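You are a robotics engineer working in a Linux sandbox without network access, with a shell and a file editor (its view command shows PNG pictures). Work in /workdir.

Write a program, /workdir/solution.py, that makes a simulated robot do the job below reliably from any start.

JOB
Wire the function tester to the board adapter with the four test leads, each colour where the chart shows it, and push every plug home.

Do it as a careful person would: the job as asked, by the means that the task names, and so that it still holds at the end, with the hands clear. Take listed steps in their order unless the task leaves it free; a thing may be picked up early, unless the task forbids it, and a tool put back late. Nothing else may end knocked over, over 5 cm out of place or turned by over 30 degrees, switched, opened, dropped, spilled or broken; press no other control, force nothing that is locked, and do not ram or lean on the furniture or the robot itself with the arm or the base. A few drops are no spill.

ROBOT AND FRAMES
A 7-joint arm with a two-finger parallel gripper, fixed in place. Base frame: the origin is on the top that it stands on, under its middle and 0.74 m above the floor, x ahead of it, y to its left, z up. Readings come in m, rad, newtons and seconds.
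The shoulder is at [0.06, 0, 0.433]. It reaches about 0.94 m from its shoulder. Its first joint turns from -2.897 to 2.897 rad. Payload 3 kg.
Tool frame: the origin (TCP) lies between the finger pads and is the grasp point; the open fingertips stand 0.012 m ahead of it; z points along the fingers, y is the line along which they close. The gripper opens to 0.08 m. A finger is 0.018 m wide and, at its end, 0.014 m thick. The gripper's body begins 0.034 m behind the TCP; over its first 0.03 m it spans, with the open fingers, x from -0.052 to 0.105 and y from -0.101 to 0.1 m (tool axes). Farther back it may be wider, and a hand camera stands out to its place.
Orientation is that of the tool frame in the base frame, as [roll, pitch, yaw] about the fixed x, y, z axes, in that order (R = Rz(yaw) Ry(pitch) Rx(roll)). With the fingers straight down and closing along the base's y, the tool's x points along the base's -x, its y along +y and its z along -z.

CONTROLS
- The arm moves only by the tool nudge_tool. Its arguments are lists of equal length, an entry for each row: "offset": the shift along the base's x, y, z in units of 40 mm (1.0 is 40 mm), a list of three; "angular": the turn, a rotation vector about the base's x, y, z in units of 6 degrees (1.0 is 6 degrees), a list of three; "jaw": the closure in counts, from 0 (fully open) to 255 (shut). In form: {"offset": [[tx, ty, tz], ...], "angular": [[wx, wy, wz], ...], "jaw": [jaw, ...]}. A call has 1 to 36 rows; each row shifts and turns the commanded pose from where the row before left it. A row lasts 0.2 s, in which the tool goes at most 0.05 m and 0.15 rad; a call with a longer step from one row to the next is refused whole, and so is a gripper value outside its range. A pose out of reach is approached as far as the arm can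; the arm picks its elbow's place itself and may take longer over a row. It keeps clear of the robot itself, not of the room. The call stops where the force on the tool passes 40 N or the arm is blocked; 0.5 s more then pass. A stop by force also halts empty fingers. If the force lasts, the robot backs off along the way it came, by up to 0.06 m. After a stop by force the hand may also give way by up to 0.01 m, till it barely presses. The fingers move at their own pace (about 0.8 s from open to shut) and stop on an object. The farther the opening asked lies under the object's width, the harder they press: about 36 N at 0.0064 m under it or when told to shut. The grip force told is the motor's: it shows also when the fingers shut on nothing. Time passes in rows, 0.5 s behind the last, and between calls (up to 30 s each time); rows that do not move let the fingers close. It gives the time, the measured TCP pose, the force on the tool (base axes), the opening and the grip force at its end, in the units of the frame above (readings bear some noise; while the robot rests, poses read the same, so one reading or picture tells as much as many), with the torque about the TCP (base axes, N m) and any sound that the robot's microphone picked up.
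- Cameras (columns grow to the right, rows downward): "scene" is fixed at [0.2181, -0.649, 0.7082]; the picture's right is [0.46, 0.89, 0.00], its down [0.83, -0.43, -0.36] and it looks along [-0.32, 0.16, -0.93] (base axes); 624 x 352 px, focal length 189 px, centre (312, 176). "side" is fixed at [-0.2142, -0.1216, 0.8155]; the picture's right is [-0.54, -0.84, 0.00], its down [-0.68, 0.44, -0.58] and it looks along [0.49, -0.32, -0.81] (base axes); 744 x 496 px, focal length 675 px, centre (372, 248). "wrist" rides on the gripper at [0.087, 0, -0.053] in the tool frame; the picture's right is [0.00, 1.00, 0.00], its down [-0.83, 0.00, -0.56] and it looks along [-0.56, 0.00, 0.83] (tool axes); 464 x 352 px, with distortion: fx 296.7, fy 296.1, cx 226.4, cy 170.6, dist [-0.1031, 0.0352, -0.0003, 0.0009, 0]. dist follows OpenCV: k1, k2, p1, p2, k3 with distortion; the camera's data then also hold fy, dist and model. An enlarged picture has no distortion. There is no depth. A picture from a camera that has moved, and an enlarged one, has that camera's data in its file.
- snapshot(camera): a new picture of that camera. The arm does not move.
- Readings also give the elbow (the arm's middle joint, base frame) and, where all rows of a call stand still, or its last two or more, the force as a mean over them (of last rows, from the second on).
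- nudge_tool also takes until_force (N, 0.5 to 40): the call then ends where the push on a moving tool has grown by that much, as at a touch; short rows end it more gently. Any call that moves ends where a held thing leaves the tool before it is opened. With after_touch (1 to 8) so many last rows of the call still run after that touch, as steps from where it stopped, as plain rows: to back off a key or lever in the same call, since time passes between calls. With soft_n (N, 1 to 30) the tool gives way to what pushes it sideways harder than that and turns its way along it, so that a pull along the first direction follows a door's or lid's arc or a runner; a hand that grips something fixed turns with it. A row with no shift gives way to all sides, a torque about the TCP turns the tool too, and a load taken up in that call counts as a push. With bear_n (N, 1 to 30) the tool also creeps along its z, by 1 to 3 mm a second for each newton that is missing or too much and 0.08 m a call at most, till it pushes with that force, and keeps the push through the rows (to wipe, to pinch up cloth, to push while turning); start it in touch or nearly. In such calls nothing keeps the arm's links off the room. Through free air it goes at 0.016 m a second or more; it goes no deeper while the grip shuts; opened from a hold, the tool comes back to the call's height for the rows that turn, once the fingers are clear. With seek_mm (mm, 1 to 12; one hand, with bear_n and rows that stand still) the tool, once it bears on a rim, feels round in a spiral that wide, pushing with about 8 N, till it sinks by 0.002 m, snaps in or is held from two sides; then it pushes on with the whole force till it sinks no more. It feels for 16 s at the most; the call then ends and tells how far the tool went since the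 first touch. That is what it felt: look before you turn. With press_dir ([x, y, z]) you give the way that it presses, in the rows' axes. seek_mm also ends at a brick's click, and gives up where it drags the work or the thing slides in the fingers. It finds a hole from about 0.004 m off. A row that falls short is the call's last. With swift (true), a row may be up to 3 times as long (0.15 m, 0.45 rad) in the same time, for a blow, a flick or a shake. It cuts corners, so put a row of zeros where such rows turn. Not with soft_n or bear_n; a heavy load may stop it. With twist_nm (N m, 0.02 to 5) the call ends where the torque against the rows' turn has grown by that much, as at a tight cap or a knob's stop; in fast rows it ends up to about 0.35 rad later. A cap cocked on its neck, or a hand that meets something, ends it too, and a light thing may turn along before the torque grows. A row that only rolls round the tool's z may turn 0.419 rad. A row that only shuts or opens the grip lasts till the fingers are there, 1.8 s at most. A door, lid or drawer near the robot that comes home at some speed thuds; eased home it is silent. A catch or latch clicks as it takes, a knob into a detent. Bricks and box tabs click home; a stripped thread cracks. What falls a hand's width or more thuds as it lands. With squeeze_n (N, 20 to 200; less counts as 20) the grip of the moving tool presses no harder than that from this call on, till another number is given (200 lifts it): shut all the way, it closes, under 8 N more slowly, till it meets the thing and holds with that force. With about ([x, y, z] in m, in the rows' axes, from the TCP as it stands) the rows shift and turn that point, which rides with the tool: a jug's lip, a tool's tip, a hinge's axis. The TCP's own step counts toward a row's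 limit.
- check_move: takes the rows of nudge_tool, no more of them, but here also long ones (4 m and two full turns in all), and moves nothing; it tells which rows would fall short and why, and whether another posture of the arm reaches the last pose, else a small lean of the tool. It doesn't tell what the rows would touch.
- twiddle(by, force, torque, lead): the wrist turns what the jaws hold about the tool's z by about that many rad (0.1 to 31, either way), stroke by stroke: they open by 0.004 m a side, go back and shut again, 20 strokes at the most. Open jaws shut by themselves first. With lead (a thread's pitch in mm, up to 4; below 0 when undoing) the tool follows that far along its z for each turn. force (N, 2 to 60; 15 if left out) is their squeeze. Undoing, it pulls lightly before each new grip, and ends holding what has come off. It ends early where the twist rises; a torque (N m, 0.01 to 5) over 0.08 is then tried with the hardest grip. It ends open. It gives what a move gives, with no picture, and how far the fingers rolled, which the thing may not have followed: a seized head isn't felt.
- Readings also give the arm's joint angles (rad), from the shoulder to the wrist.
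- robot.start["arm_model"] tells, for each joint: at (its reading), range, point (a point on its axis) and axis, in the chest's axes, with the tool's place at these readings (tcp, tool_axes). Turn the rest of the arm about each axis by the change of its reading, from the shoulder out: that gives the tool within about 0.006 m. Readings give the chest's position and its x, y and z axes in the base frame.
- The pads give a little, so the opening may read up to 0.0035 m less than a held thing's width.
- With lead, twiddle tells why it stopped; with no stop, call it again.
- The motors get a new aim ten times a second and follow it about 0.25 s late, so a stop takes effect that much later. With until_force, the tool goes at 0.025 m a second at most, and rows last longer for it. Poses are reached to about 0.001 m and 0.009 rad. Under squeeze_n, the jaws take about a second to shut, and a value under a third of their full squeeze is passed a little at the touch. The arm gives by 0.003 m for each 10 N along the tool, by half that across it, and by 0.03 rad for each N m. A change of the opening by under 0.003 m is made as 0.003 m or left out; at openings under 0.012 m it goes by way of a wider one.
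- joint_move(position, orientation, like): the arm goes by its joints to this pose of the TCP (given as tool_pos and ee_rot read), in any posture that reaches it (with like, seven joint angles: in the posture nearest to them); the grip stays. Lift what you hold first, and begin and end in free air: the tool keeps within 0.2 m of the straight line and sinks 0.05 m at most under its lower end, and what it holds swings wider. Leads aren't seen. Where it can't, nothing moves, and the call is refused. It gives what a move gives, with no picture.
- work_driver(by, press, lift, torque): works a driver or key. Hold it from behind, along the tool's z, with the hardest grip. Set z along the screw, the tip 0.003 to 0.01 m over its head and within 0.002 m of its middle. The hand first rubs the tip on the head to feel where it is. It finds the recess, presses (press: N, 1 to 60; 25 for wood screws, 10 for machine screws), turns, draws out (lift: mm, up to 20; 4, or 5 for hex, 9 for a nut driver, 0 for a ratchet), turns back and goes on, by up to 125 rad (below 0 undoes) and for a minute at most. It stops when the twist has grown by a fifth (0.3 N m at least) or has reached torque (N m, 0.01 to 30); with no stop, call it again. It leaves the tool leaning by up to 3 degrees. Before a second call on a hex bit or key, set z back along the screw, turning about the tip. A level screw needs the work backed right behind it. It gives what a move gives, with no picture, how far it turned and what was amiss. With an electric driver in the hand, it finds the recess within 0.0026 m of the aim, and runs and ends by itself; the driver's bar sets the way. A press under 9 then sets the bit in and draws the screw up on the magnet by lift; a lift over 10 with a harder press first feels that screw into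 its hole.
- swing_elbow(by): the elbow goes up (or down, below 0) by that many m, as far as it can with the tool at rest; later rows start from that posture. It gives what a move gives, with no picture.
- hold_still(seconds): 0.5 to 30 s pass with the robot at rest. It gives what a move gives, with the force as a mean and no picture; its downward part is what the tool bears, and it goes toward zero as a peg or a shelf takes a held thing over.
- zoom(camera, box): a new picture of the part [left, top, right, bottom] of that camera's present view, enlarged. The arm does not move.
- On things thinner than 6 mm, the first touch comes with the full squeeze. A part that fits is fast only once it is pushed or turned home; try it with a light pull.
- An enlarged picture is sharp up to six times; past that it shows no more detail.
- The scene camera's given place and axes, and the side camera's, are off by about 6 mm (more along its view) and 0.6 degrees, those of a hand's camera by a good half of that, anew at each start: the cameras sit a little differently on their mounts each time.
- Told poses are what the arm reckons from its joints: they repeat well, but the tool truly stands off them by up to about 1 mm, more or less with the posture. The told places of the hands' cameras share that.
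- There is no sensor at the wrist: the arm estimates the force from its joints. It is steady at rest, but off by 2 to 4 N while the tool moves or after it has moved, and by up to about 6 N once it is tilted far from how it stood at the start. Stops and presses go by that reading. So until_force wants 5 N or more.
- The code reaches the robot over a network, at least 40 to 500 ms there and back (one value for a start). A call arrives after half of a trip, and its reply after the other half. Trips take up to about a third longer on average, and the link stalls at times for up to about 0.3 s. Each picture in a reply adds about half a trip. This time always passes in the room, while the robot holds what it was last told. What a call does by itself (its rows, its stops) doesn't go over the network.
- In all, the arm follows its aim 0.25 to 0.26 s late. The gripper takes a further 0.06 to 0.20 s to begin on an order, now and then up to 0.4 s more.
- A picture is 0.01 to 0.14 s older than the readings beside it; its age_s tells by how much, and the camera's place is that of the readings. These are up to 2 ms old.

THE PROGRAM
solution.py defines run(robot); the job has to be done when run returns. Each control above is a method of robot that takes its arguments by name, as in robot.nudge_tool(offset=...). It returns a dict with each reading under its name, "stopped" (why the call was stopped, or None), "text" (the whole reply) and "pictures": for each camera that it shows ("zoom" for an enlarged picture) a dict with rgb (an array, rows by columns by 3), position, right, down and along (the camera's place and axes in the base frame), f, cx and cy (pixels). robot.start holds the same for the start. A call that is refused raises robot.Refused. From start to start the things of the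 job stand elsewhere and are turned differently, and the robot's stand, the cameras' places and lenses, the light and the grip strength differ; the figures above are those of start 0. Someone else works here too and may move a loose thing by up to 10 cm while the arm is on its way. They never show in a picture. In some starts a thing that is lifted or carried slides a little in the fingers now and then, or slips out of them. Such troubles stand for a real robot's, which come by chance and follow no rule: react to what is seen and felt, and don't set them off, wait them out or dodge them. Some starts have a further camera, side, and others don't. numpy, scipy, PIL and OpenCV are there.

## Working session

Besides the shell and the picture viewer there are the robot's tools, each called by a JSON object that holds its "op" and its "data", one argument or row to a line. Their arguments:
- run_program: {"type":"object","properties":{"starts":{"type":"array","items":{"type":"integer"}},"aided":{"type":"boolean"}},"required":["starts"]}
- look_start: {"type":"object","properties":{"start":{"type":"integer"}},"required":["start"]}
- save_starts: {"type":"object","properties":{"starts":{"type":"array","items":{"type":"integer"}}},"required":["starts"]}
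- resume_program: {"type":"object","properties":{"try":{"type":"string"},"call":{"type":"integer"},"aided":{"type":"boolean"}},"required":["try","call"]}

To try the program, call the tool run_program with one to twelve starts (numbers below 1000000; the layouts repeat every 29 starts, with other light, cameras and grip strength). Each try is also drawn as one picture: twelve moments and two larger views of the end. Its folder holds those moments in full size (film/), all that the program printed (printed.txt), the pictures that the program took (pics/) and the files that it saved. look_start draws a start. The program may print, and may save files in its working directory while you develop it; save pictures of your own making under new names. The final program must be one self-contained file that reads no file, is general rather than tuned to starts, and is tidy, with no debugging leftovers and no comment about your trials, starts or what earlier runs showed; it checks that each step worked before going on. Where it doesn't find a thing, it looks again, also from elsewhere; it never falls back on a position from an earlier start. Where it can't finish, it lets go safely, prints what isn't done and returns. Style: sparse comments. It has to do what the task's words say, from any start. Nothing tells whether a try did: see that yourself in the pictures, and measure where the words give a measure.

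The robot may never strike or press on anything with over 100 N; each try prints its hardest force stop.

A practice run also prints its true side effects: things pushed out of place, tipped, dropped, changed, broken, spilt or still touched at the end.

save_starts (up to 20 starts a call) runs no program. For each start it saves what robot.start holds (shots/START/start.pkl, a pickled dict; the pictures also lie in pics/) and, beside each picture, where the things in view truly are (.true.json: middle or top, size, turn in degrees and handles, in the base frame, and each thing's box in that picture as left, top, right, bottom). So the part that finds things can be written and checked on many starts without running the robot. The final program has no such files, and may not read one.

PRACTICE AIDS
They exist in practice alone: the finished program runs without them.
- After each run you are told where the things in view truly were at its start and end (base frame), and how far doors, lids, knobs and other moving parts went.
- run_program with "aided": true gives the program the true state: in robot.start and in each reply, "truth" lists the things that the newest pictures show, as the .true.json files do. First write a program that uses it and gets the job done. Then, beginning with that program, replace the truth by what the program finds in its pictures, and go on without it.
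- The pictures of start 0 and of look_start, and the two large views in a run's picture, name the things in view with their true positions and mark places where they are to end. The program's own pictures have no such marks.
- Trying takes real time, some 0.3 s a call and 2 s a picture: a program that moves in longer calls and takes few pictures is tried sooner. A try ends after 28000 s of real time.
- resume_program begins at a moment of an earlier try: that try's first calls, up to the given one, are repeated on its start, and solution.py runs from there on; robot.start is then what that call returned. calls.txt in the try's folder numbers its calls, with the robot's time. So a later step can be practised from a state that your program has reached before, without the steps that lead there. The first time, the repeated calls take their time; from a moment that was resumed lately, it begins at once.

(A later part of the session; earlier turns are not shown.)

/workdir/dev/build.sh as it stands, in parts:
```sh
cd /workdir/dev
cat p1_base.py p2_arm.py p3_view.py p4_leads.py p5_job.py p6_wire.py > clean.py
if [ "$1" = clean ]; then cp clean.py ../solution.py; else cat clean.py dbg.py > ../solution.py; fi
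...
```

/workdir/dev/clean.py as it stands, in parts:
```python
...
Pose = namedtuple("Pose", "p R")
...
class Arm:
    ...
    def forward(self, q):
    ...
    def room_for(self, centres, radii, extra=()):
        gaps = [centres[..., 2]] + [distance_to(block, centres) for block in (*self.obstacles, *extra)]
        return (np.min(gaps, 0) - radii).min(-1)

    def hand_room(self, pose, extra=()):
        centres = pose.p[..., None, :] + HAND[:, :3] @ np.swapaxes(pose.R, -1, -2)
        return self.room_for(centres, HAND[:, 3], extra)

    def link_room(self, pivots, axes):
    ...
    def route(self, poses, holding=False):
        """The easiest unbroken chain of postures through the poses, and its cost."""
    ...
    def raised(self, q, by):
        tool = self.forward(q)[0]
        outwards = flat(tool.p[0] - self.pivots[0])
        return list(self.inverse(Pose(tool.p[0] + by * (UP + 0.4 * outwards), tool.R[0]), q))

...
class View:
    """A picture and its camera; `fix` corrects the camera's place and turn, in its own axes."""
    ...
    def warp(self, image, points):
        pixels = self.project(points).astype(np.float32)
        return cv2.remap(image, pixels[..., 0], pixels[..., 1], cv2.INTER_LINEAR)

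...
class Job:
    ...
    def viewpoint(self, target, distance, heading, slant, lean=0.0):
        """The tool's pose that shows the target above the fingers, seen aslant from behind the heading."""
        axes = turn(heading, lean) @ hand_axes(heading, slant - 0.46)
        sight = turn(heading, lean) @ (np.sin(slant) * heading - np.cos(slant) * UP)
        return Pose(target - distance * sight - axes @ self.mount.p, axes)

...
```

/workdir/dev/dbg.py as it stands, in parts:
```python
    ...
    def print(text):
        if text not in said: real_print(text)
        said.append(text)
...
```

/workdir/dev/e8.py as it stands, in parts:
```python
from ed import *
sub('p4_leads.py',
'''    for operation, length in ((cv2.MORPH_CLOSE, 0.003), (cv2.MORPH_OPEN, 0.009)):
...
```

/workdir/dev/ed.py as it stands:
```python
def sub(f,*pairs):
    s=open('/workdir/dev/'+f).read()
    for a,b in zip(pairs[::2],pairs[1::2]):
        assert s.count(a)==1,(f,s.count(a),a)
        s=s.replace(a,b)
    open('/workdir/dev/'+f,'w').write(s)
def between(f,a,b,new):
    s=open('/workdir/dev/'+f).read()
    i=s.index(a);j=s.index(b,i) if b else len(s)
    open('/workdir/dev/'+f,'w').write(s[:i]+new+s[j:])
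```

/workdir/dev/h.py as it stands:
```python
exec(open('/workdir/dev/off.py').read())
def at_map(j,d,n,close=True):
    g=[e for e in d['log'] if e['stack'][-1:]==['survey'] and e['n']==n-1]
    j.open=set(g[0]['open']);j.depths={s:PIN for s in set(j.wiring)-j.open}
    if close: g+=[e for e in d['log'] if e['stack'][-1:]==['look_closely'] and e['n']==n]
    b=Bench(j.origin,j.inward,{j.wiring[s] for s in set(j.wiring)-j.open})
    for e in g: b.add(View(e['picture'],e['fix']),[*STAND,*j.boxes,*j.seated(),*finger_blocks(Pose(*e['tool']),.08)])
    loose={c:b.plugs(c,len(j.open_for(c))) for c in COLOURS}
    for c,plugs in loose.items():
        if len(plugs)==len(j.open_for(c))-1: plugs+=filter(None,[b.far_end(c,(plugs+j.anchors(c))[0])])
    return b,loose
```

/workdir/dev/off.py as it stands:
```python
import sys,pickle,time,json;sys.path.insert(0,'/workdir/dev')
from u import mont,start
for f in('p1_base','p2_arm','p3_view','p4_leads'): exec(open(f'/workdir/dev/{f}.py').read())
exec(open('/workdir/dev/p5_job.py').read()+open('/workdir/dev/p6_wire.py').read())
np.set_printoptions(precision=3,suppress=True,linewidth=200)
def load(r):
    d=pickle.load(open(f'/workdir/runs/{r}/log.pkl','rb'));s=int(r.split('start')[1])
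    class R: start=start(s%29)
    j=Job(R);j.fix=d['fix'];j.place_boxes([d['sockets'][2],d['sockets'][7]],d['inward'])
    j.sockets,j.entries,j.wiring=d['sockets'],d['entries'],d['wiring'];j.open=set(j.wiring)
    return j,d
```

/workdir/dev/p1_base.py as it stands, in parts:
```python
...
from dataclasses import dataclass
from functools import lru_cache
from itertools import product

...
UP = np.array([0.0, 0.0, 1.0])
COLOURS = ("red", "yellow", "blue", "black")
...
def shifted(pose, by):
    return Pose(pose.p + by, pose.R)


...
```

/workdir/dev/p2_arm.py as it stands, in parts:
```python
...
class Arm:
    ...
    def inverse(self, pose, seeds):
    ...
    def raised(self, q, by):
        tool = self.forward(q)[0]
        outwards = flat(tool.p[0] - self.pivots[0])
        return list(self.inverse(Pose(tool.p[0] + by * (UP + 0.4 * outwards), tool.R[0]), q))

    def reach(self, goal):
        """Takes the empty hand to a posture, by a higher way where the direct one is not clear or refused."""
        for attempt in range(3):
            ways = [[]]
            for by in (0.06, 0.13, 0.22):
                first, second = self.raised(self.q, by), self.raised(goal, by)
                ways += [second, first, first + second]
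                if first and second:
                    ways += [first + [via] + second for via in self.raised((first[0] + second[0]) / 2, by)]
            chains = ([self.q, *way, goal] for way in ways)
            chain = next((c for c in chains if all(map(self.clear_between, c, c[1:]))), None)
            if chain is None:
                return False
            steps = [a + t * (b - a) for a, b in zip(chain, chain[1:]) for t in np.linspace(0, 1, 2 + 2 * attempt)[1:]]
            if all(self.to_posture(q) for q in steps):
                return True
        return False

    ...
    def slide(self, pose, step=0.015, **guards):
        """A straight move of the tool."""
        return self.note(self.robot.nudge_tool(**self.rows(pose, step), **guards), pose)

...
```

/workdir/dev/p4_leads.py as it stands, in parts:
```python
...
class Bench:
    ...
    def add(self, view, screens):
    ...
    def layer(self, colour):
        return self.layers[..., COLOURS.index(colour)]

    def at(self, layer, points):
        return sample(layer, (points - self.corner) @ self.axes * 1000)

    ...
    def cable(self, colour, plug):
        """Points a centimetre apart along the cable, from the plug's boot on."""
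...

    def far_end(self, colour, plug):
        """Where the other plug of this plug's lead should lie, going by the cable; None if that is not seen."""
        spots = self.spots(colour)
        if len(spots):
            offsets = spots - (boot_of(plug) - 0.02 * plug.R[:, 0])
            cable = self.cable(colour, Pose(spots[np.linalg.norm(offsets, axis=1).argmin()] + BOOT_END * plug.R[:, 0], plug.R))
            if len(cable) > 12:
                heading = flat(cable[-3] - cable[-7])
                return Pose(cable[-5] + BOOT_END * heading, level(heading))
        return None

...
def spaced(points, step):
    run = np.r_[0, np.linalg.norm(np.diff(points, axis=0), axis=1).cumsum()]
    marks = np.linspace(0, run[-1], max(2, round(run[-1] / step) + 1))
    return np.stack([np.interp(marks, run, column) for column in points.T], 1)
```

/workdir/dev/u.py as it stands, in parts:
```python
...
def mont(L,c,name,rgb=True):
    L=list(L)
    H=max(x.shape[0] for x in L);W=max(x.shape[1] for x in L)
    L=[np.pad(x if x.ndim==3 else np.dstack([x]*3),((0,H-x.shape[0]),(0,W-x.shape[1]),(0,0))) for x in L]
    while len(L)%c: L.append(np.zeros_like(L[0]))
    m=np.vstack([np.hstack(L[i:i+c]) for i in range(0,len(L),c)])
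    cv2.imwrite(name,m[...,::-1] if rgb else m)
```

View /workdir/v/m.png

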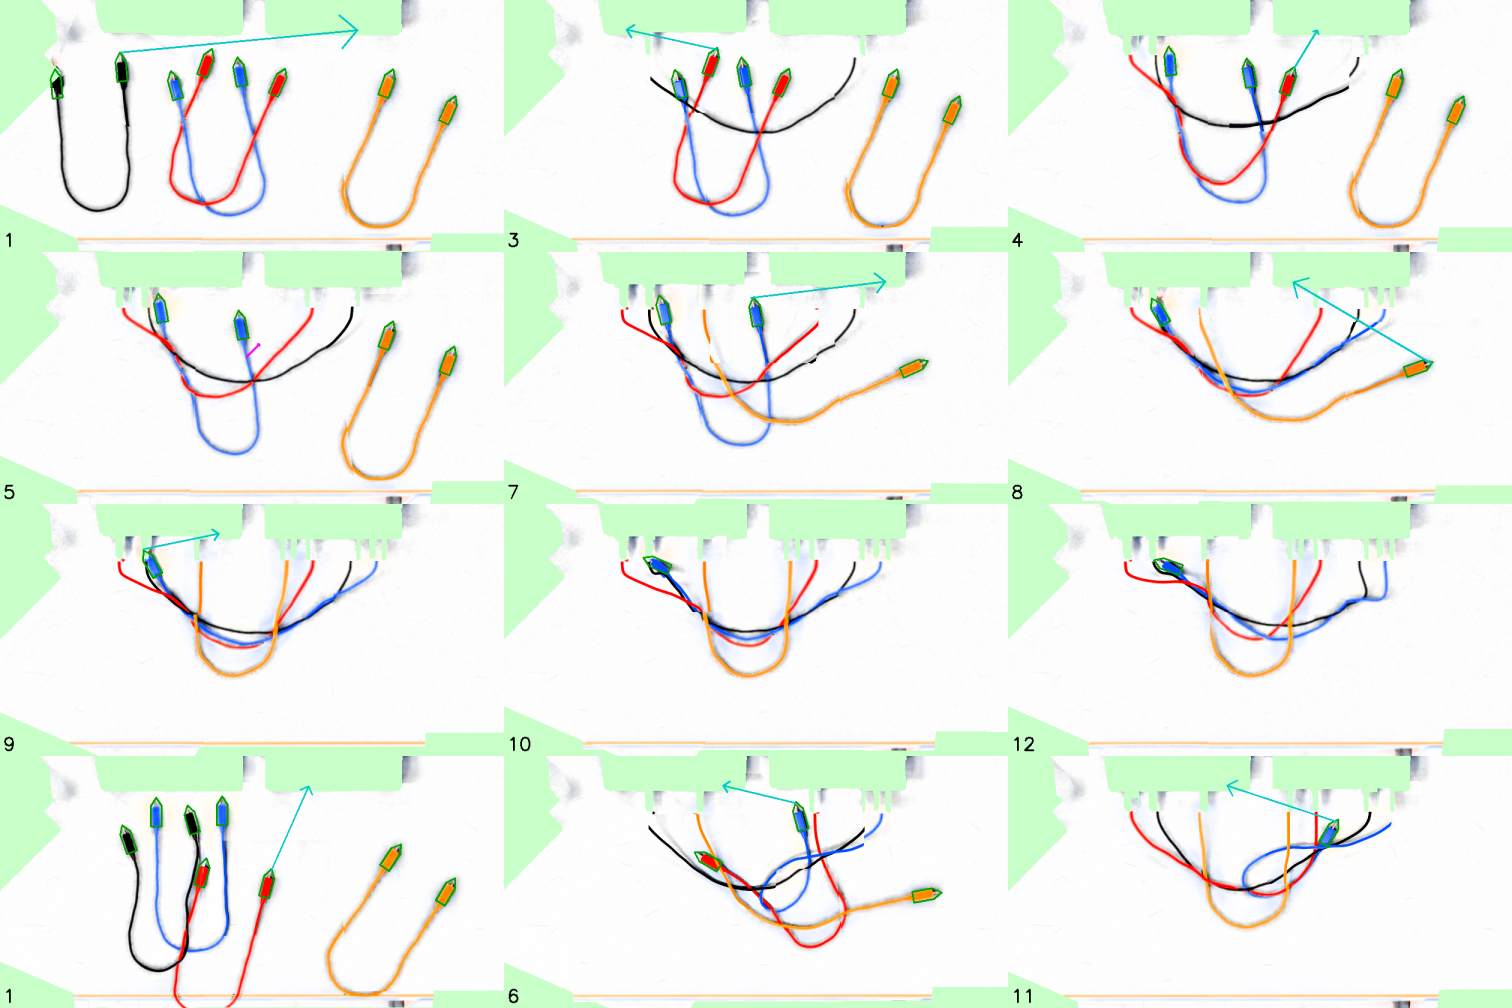

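```bash
cd /workdir/dev && sed -n 404,412p ../runs/020_start22/calls.txt | cut -c1-260; cat > t25.py <<'E'
exec(open('/workdir/dev/h.py').read())
j,d=load('020_start27');a=j.arm;a.q=np.array([-2.676,0.733,1.014,2.779,-1.21,1.004,-3.641]);a.gap=.08;t=a.forward(a.q)[0];a.pose=Pose(t.p[0],t.R[0]);print(a.pose.p)
def why(x,y):
    steps=np.linspace(0,1,20)[:,None];tool,pv,ax=a.forward(x+steps*(y-x))
    tips=a.room_for(tool.p[:,None]+tool.R[:,:,1][:,None]*[[-.5],[.5]]*a.gap,0.025)
    line=tool.p[0]+steps*(tool.p[-1]-tool.p[0])
    return [np.round([r[0],r.min(),r[-1]],3).tolist() for r in (a.hand_room(tool),a.link_room(pv,ax),tips)],round(np.linalg.norm(tool.p-line,axis=1).max(),3)
for by in (.03,.06,.13,.22):
    r=a.raised(a.q,by);print(by,r,r and why(a.q,r[0]))
g=j.viewpoint(j.origin-0.18*j.inward,0.43,j.inward,0);ch,c=a.route([g]);print(ch,c,why(a.q,ch[0]))
E
python t25.py
```

```text
404 602.0 s nudge_tool
405 603.5 s nudge_tool
406 605.0 s nudge_tool
407 606.5 s nudge_tool
408 610.3 s joint_move
409 611.5 s hold_still
410 611.6 s zoom
411 613.6 s joint_move
412 614.7 s hold_still
[ 0.096 -0.215  0.101]
0.03 [] []
0.06 [] []
0.13 [] []
0.22 [] []
[array([-1.79 , -0.293,  0.38 ,  2.636,  0.773,  0.868,  1.182])] 0.8216421847358687 ([[0.044, 0.005, 0.236], [0.077, 0.077, 0.12], [0.018, -0.006, 0.26]], np.float64(0.097))
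```

```bash
cd /workdir && grep -A8 "#406" runs/020_start22/trace.txt | cut -c1-200; sed -n 395,403p runs/020_start22/calls.txt | cut -c1-100; ls runs/020_start22/pics | wc -l
```

```text
       #406 t596 nudge  [ 230.  -245.2   80.7] F [-0.7 -0.4 -8.9] gap 12.5  
  > carry 
       ! the hand was stopped on its way [-0.984  0.459  0.112  2.698  0.911  0.108 -2.927]
> let_go 
     #408 t598 nudge  [ 241.1 -271.5   77.4] F [-3.2  9.6 -7.3] gap 12.5  
  > carry 
     #410 t602 nudge {'until_force': 8} [ 229.7 -248.8   63.7] F [-0.1 -2.8  0.6] gap 12.2 stopped in row 8: the force on the tool changed by as much as was aske 
     #411 t604 nudge  [ 229.7 -248.8   63.8] F [-0.3 -1.8 -1. ] gap 20.2  
     #412 t605 nudge  [ 226.1 -260.   106.9] F [-0.6 -1.3 -2.2] gap 20.2  
395 588.8 s check_move
396 590.2 s nudge_tool
397 592.3 s nudge_tool
398 593.4 s nudge_tool
399 594.2 s nudge_tool
400 596.1 s nudge_tool
401 597.5 s joint_move
402 598.4 s nudge_tool
403 599.8 s joint_move
302
```

```bash
cd /workdir/dev && cp p?_*.py bak/ && python - <<'E'
from ed import *
sub('p2_arm.py',
"""        return list(self.inverse(Pose(tool.p[0] + by * (UP + 0.4 * outwards), tool.R[0]), q))
""","""        seeds = np.clip(q + self.rng.normal(0, 0.15, (20, 7)) * np.linspace(0, 2, 20)[:, None], self.low, self.high)
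        found = self.inverse(Pose(tool.p[0] + by * (UP + 0.4 * outwards), tool.R[0]), seeds)
        return sorted(found, key=lambda other: np.linalg.norm(other - q))[:1]
""",
"""            if chain is None:
                return False
""","""            if chain is None:
                higher = shifted(self.pose, 0.06 * UP)
                if self.pose.p[2] < 0.16 and self.hand_room(higher) > 0.015 and self.slide(higher):
                    continue
                return False
""")
sub('p4_leads.py',"    def far_end(",'''    def stacking(self, loose):
        """For each colour, those of the leads with a loose plug that lie on top of it somewhere."""
        traces = {colour: np.concatenate([spaced(self.cable(colour, plug), 0.001)[:500 // len(plugs)] for plug in plugs])
                  for colour, plugs in loose.items() if plugs}
        shown = {colour: self.at(self.layer(colour), trace) for colour, trace in traces.items()}
        above = {colour: set() for colour in COLOURS}
        for pair in permutations(traces, 2):
            close = np.linalg.norm(traces[pair[0]][:, None] - traces[pair[1]], axis=2) < 0.0015
            if close.any():
                lower, upper = (shown[colour][close.any(axis)].mean() / (np.median(shown[colour]) + 0.01)
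                                for colour, axis in zip(pair, (1, 0)))
                if lower < upper:
                    above[pair[0]].add(pair[1])
        return above

    def far_end(''')
sub('p1_base.py',"from itertools import product","from itertools import permutations, product","import lru_cache","import lru_cache, partial")
E
python t25.py; cat > t26.py <<'E'
exec(open('/workdir/dev/h.py').read())
L=[]
for r in sys.argv[1:]:
    j,d=load(r);b,loose=at_map(j,d,1,False);A=b.stacking(loose);print(r,{k:v for k,v in A.items() if v})
    g=[e for e in d['log'] if e['stack'][-1:]==['survey'] and e['n']==0][:3]
    im=np.zeros((600,1100,3),np.uint8);rng=np.full((600,1100),9.)
    for e in g:
        v=View(e['picture'],e['fix']);dist=np.linalg.norm(b.points-v.eye,axis=2);m=dist<rng;im[m]=v.warp(v.rgb,b.points)[m];rng[m]=dist[m]
    im=im[170:510,220:880].copy();cv2.putText(im,r[9:],(5,330),0,1,(255,255,255),2);L.append(cv2.resize(im,None,fx=1.15,fy=1.15))
mont(L,2,'/workdir/v/m.png')
E
python t26.py 020_start21 020_start22 020_start25 019_start12 019_start14 020_start27
```

```text
[ 0.096 -0.215  0.101]
0.03 [] []
0.06 [] []
0.13 [] []
0.22 [] []
[array([-1.829, -0.297,  0.419,  2.634,  0.785,  0.876,  1.174])] 0.8179049581853098 ([[0.044, 0.006, 0.236], [0.077, 0.077, 0.12], [0.018, -0.005, 0.26]], np.float64(0.095))
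020_start21 {'blue': {'red'}, 'black': {'red', 'blue'}}
020_start22 {'blue': {'red'}}
020_start25 {'red': {'black'}, 'blue': {'red', 'black'}}
019_start12 {'black': {'blue'}}
019_start14 {'yellow': {'red'}}
020_start27 {'blue': {'red'}}
```

View /workdir/v/m.png

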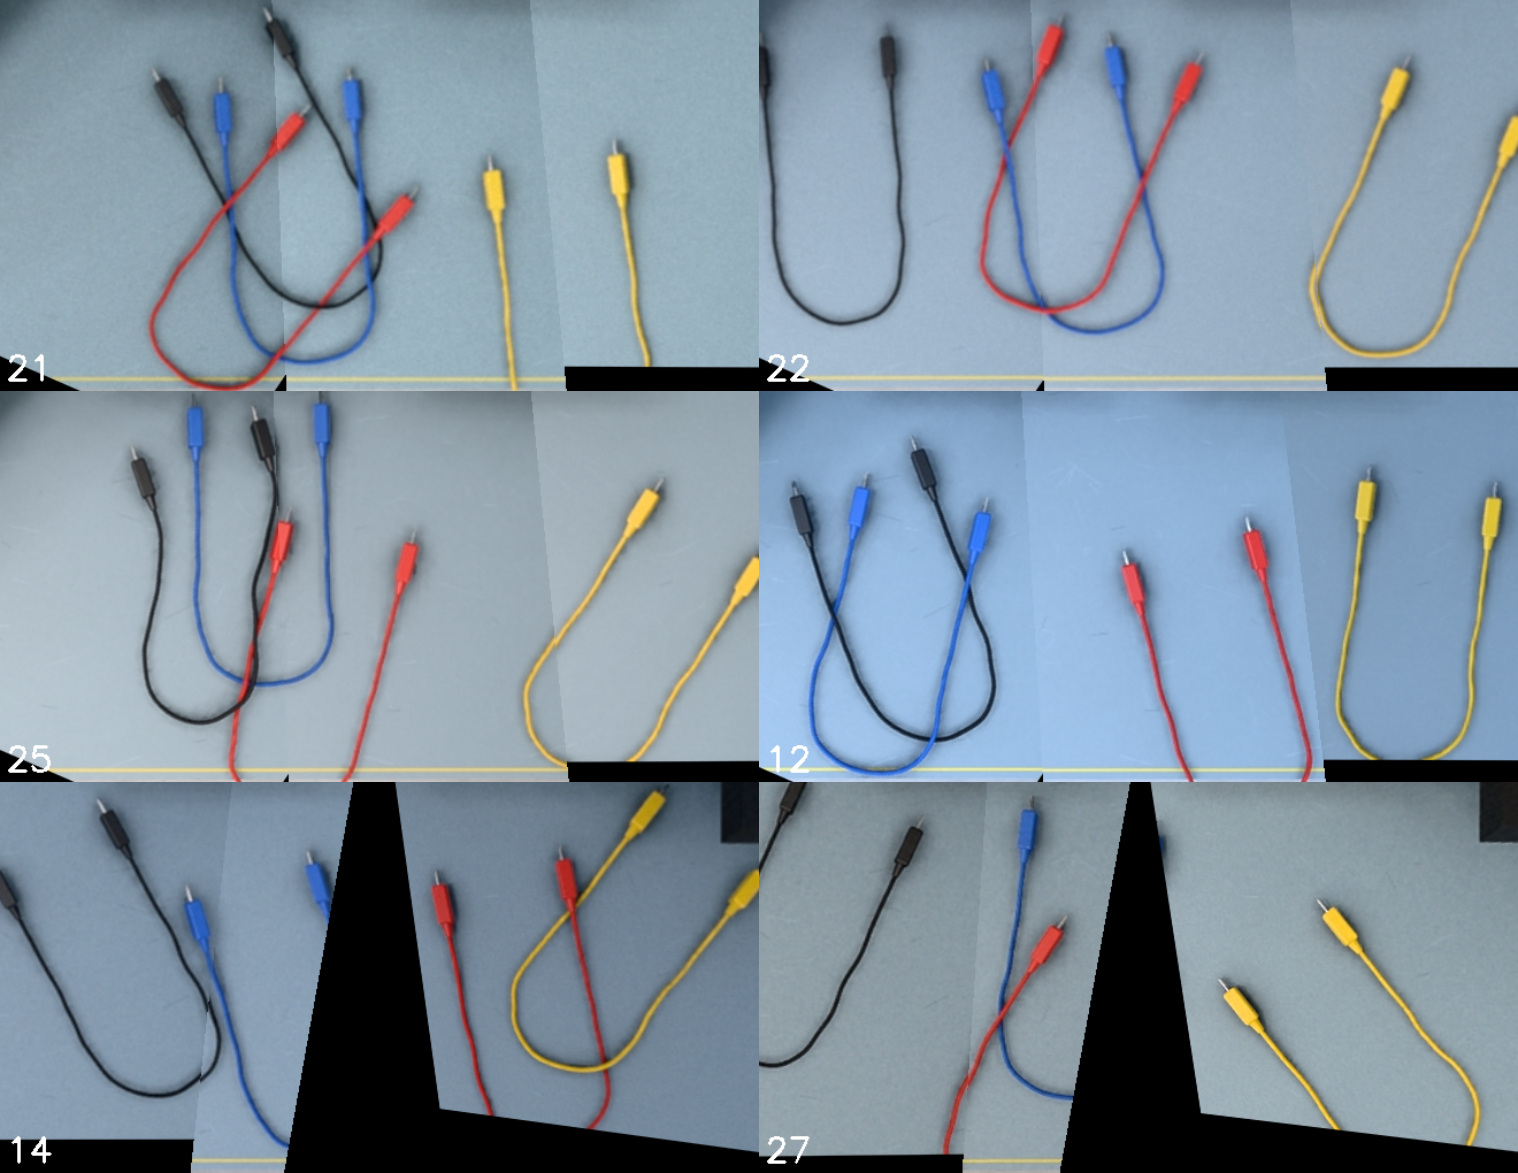

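```bash
cd /workdir/dev; wc -l p*.py; cat p1_base.py p2_arm.py
```

```text
  123 p1_base.py
  209 p2_arm.py
  144 p3_view.py
  251 p4_leads.py
  161 p5_job.py
  546 p6_wire.py
   22 pcb.py
 1456 total
"""Wires the function tester to the board adapter with four test leads, as the chart shows."""
import re
from collections import namedtuple
from contextlib import suppress
from dataclasses import dataclass
from functools import lru_cache, partial
from itertools import permutations, product

import cv2
import numpy as np
from scipy.ndimage import distance_transform_edt, map_coordinates
from scipy.optimize import least_squares, minimize
from scipy.spatial.transform import Rotation

UP = np.array([0.0, 0.0, 1.0])
COLOURS = ("red", "yellow", "blue", "black")
SOCKET_NAMES = ("24V", "0V", "PE", "SIG", "MES", "A", "B", "C", "D", "E")

# Sizes of the things, in m. A plug's frame has its origin at the pin's tip and x along the pin.
SOCKET_PITCH, SOCKET_HEIGHT, BOX_SPACING = 0.04, 0.036, 0.27
PIN, BODY_MIDDLE, BODY_END, BOOT_END, PLUG_HALF = 0.014, 0.031, 0.048, 0.059, 0.0065
# A cable from a socket is off the bench up to HANGING before the boxes.
LEAD_LENGTH, BENCH_DEPTH, HANGING = 0.48, 0.35, 0.17

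Pose = namedtuple("Pose", "p R")
Block = namedtuple("Block", "centre half axes radius", defaults=(np.eye(3), 0.0))


class GiveUp(Exception):
    pass


class Setback(Exception):
    """A step did not work; the bench is looked at anew."""


def but(items, one):
    return [item for item in items if item is not one]


def unit(v):
    return v / np.linalg.norm(v, axis=-1, keepdims=True)


def flat(v):
    return unit(v * [1, 1, 0])


def turn(axis, angle):
    return Rotation.from_rotvec(np.multiply.outer(angle, axis)).as_matrix()


def bearing(angle):
    return np.stack([np.cos(angle), np.sin(angle), np.zeros_like(angle)], -1)


def angle_of(v):
    return np.arctan2(v[..., 1], v[..., 0])


def wrap(angle):
    return (angle + np.pi) % (2 * np.pi) - np.pi


def level(heading):
    return np.stack(np.broadcast_arrays(heading, np.cross(UP, heading), UP), -1)


def hand_axes(heading, tilt):
    """Fingers down and tilted towards the heading, with the camera trailing."""
    return level(heading) @ turn([0, 1, 0], np.pi - tilt)


def shifted(pose, by):
    return Pose(pose.p + by, pose.R)


def seen_from(frame, pose):
    return Pose((pose.p - frame.p) @ frame.R, frame.R.T @ pose.R)


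def carried_by(frame, pose):
    return Pose(frame.p + frame.R @ pose.p, frame.R @ pose.R)


def tool_for(plug, held):
    """The tool's pose that puts a plug, which lies so in the tool frame, at the given pose."""
    R = plug.R @ held.R.T
    return Pose(plug.p - R @ held.p, R)


def distance_to(block, points):
    d = np.abs((points - block.centre) @ block.axes) - block.half
    return np.linalg.norm(np.maximum(d, 0), axis=-1) + np.minimum(d.max(-1), 0) - block.radius


def corners(block):
    signs = np.array(list(product((-1, 1), repeat=3)))
    return block.centre + (signs * np.add(block.half, block.radius)) @ block.axes.T


def plug_block(plug):
    return Block(plug.p - 0.036 * plug.R[:, 0], (0.023, PLUG_HALF, PLUG_HALF), plug.R)


def boot_of(plug):
    return plug.p - BOOT_END * plug.R[:, 0]


def finger_room(pose, gap, blocks):
    parts = np.array([(side * (gap / 2 + y), z, r) for side in (-1, 1)
                      for y, z, r in ((0.007, 0.004, 0.009), (0.008, -0.008, 0.01), (0.013, -0.021, 0.011))])
    centres = pose.p[..., None, :] + parts[:, :2] @ np.swapaxes(pose.R, -1, -2)[..., 1:, :]
    gaps = [distance_to(block, centres) - parts[:, 2] for block in blocks]
    return np.min(gaps, (0, -1)) if gaps else np.inf


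def finger_blocks(pose, gap):
    parts = ((0.007, 0.002, (0.009, 0.007, 0.010)), (0.016, -0.021, (0.011, 0.010, 0.013)))
    return [Block(pose.p + pose.R @ [0, side * (gap / 2 + y), z], half, pose.R)
            for side in (-1, 1) for y, z, half in parts]


# ---------------------------------------------------------------- arm

STAND = [
    Block((-0.025, 0.035, 0.085), (0.175, 0.165, 0.015)),
    Block((0.015, 0.0, 0.135), (0.085, 0.06, 0.01), radius=0.035),
    Block((0.06, 0.0, 0.25), (0.0, 0.0, 0.2), radius=0.068),
    Block((0.0, 0.0, 0.0), (0.02, 0.02, 0.0), radius=0.085),
]

# Spheres (x, y, z, radius) that fill the hand, in the tool frame.
HAND = np.array(
    [(side * x, y * span, z, r) for side in (-1, 1) for y in np.linspace(-1, 1, 9)
     for x, span, z, r in ((0.010, 0.091, -0.044, 0.010), (0.015, 0.086, -0.088, 0.016))]
    + [(-0.045, y, z, 0.009) for y in (-0.01, 0.01) for z in (-0.051, -0.072)]
    + [(x, -0.065, -0.125, 0.023) for x in (-0.018, 0.018)]
    + [(0.093, 0, -0.063, 0.02), (0.055, 0, -0.082, 0.01), (0, 0.08, -0.112, 0.022),
       (0, 0, -0.14, 0.048), (0, 0, -0.2, 0.052), (0, 0, -0.25, 0.05)])


class Arm:
    """Kinematics, clearance and motion."""

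    def __init__(self, robot):
        self.robot = robot
        model, chest = robot.start["arm_model"], np.array(robot.start["chest position"])
        self.zero = np.array(model["at"])
        self.low, self.high = np.array(model["range"]).T
        self.pivots, self.axes = np.array(model["point"]) + chest, unit(np.array(model["axis"]))
        self.tool = Pose(np.array(model["tcp"]) + chest,
                         Rotation.from_matrix(np.array(model["tool_axes"]).T).as_matrix())
        self.rng = np.random.default_rng(0)
        self.obstacles = list(STAND)
        self.jaw, self.heard = 0, set()
        self.note(robot.start)

    def note(self, reply, aim=None):
        self.reply = reply
        self.pose = Pose(np.array(reply["tool_pos"]), Rotation.from_euler("xyz", reply["ee_rot"]).as_matrix())
        self.q, self.gap = np.array(reply["joint angles"]), reply["finger_gap"]
        self.heard.update(re.findall("snap|pop", "".join(re.findall("heard:.*", reply.get("text", "")))))
        kept = aim is not None and not reply["stopped"] and self.near(aim, 0.025, 0.1)
        self.aim = aim if kept else self.pose
        return kept and self.near(aim, 0.004, 0.03)

    def near(self, pose, metres, radians):
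        return (np.linalg.norm(pose.p - self.pose.p) < metres
                and Rotation.from_matrix(pose.R @ self.pose.R.T).magnitude() < radians)

    def forward(self, q):
        q = np.atleast_2d(q) - self.zero
        R, t, pivots, axes = np.tile(np.eye(3), (len(q), 1, 1)), np.zeros((len(q), 3)), [], []
        for pivot, axis, angle in zip(self.pivots, self.axes, q.T):
            pivots.append(R @ pivot + t)
            axes.append(R @ axis)
            R = R @ turn(axis, angle)
            t = pivots[-1] - R @ pivot
        return Pose(R @ self.tool.p + t, R @ self.tool.R), np.stack(pivots, 1), np.stack(axes, 1)

    def inverse(self, pose, seeds):
        q, solved = np.atleast_2d(seeds), [np.empty((0, 7))]
        for _ in range(30):
            tool, pivots, axes = self.forward(q)
            twist = Rotation.from_matrix(pose.R @ tool.R.transpose(0, 2, 1)).as_rotvec()
            error = np.c_[pose.p - tool.p, 0.3 * twist]
            J = np.concatenate([np.cross(axes, tool.p[:, None] - pivots), 0.3 * axes], 2)
            step = (J @ np.linalg.solve(J.transpose(0, 2, 1) @ J + 1e-4 * np.eye(6), error[..., None]))[..., 0]
            done = np.abs(error).max(1) < 2e-4
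            solved.append(q[done])
            q = np.clip(q + step / np.maximum(1, 2 * np.abs(step).max(1, keepdims=True)), self.low, self.high)[~done]
            if not len(q):
                break
        return np.concatenate(solved)

    def room_for(self, centres, radii, extra=()):
        gaps = [centres[..., 2]] + [distance_to(block, centres) for block in (*self.obstacles, *extra)]
        return (np.min(gaps, 0) - radii).min(-1)

    def hand_room(self, pose, extra=()):
        centres = pose.p[..., None, :] + HAND[:, :3] @ np.swapaxes(pose.R, -1, -2)
        return self.room_for(centres, HAND[:, 3], extra)

    def link_room(self, pivots, axes):
        elbow, wrist, forearm = pivots[:, 3], pivots[:, 4], axes[:, 4]
        centres = np.stack([wrist + d * axes[:, 5] for d in (-0.05, 0.05)]
                           + [wrist - d * forearm for d in (0.1, 0.2, 0.3)]
                           + [elbow + d * axes[:, 3] for d in (-0.05, 0.05)], 1)
        shoulder = np.stack([pivots[:, 1] + d * axes[:, 1] for d in (-0.06, 0.06)], 1)
        to_shoulder = np.linalg.norm(centres[:, :, None] - shoulder[:, None], axis=-1).min((1, 2)) - 0.125
        return np.minimum(self.room_for(centres, 0.062), to_shoulder)

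    def postures(self, pose, seeds):
        """Clear postures that reach the pose, and how awkward each is."""
        seeds = seeds[self.rng.integers(len(seeds), size=120)] + self.rng.normal(0, 0.3, (120, 7))
        q = self.inverse(pose, np.r_[self.q[None], seeds, self.rng.uniform(self.low, self.high, (80, 7))])
        if not len(q):
            return q, np.empty(0)
        _, pivots, axes = self.forward(q)
        room, slack = self.link_room(pivots, axes), np.minimum(q - self.low, self.high - q).min(1)
        cost = (np.maximum(0, 1 - room / 0.05) ** 2 * 2 + np.maximum(0, 1 - slack / 0.4) ** 2 * 2
                + 4 * (pivots[:, 3, 2].max() - pivots[:, 3, 2]) + 0.4 * np.maximum(0, np.abs(q[:, 4]) - 1.3) ** 2
                + 0.3 * np.maximum(0, np.abs(q[:, 2]) - 1.0) ** 2)
        usable = (room > 0.005) & (slack > 0.05)
        return q[usable], cost[usable]

    def route(self, poses, holding=False):
        """The easiest unbroken chain of postures through the poses, and its cost."""
        last, total, layers = self.q[None], np.zeros(1), []
        for pose in poses:
            q, cost = self.postures(pose, last)
            if not len(q):
                return None, np.inf
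            step = np.linalg.norm(q[:, None] - last, axis=2)
            edges = total + (np.where(step < 1.3, step ** 2, np.inf) if layers or holding else 0.15 * step)
            keep = np.isfinite(edges.min(1))
            if not keep.any():
                return None, np.inf
            layers.append((q[keep], edges.argmin(1)[keep]))
            last, total = q[keep], (edges.min(1) + cost)[keep]
        chain, index = [], total.argmin()
        for q, previous in layers[::-1]:
            chain.insert(0, q[index])
            index = previous[index]
        return chain, total.min()

    def clear_between(self, a, b, stray=0.15):
        steps = np.linspace(0, 1, 8 + int(10 * np.abs(b - a).max()))[:, None]
        tool, pivots, axes = self.forward(a + steps * (b - a))
        tips = self.room_for(tool.p[:, None] + tool.R[:, :, 1][:, None] * [[-0.5], [0.5]] * self.gap, 0.025)
        for room, wanted in ((self.hand_room(tool), 0.025), (self.link_room(pivots, axes), 0.025), (tips, 0.04)):
            if room.min() < min(wanted, room[0], room[-1]) - 0.004:
                return False
        line = tool.p[0] + steps * (tool.p[-1] - tool.p[0])
        return np.linalg.norm(tool.p - line, axis=1).max() < stray

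    def to_posture(self, q):
        tool = self.forward(q)[0]
        pose = Pose(tool.p[0], tool.R[0])
        try:
            reply = self.robot.joint_move(position=pose.p.tolist(), like=q.tolist(),
                                          orientation=Rotation.from_matrix(pose.R).as_euler("xyz").tolist())
        except self.robot.Refused:
            return False
        return self.note(reply, pose)

    def raised(self, q, by):
        tool = self.forward(q)[0]
        outwards = flat(tool.p[0] - self.pivots[0])
        seeds = np.clip(q + self.rng.normal(0, 0.15, (20, 7)) * np.linspace(0, 2, 20)[:, None], self.low, self.high)
        found = self.inverse(Pose(tool.p[0] + by * (UP + 0.4 * outwards), tool.R[0]), seeds)
        return sorted(found, key=lambda other: np.linalg.norm(other - q))[:1]

    def reach(self, goal):
        """Takes the empty hand to a posture, by a higher way where the direct one is not clear or refused."""
        for attempt in range(3):
            ways = [[]]
            for by in (0.06, 0.13, 0.22):
                first, second = self.raised(self.q, by), self.raised(goal, by)
                ways += [second, first, first + second]
                if first and second:
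                    ways += [first + [via] + second for via in self.raised((first[0] + second[0]) / 2, by)]
            chains = ([self.q, *way, goal] for way in ways)
            chain = next((c for c in chains if all(map(self.clear_between, c, c[1:]))), None)
            if chain is None:
                higher = shifted(self.pose, 0.06 * UP)
                if self.pose.p[2] < 0.16 and self.hand_room(higher) > 0.015 and self.slide(higher):
                    continue
                return False
            steps = [a + t * (b - a) for a, b in zip(chain, chain[1:]) for t in np.linspace(0, 1, 2 + 2 * attempt)[1:]]
            if all(self.to_posture(q) for q in steps):
                return True
        return False

    def travel(self, options):
        """Goes to the first of these poses that is easily reached, else to the least awkward."""
        awkward = []
        for pose in options:
            if self.hand_room(pose) < 0.015:
                continue
            chain, cost = self.route([pose])
            if cost < 1.5 and self.reach(chain[0]):
                return True
            if chain:
                awkward.append((cost, chain[0]))
        return any(self.reach(q) for _, q in sorted(awkward, key=lambda item: item[0])[:4])

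    def rows(self, pose, step):
        shift, twist = pose.p - self.aim.p, Rotation.from_matrix(pose.R @ self.aim.R.T).as_rotvec()
        count = int(np.clip(np.ceil(max(np.linalg.norm(shift) / step, np.linalg.norm(twist) / 0.08)), 1, 36))
        return dict(offset=[(shift / count / 0.04).tolist()] * count, jaw=[self.jaw] * count,
                    angular=[(twist / count / np.radians(6)).tolist()] * count)

    def can_slide(self, pose):
        return "fall short" not in self.robot.check_move(**self.rows(pose, 0.02))["text"]

    def slide(self, pose, step=0.015, **guards):
        """A straight move of the tool."""
        return self.note(self.robot.nudge_tool(**self.rows(pose, step), **guards), pose)

    def set_gap(self, gap):
        self.jaw = int(round(255 * (1 - gap / 0.08)))
        self.note(self.robot.nudge_tool(offset=[[0, 0, 0]], angular=[[0, 0, 0]], jaw=[self.jaw]), self.aim)

    def feel(self, **manner):
        self.note(self.robot.nudge_tool(offset=[[0, 0, 0]] * 5, angular=[[0, 0, 0]] * 5, jaw=[self.jaw] * 5, **manner))

    def settle(self):
        self.note(self.robot.hold_still(seconds=0.5), self.aim)
```

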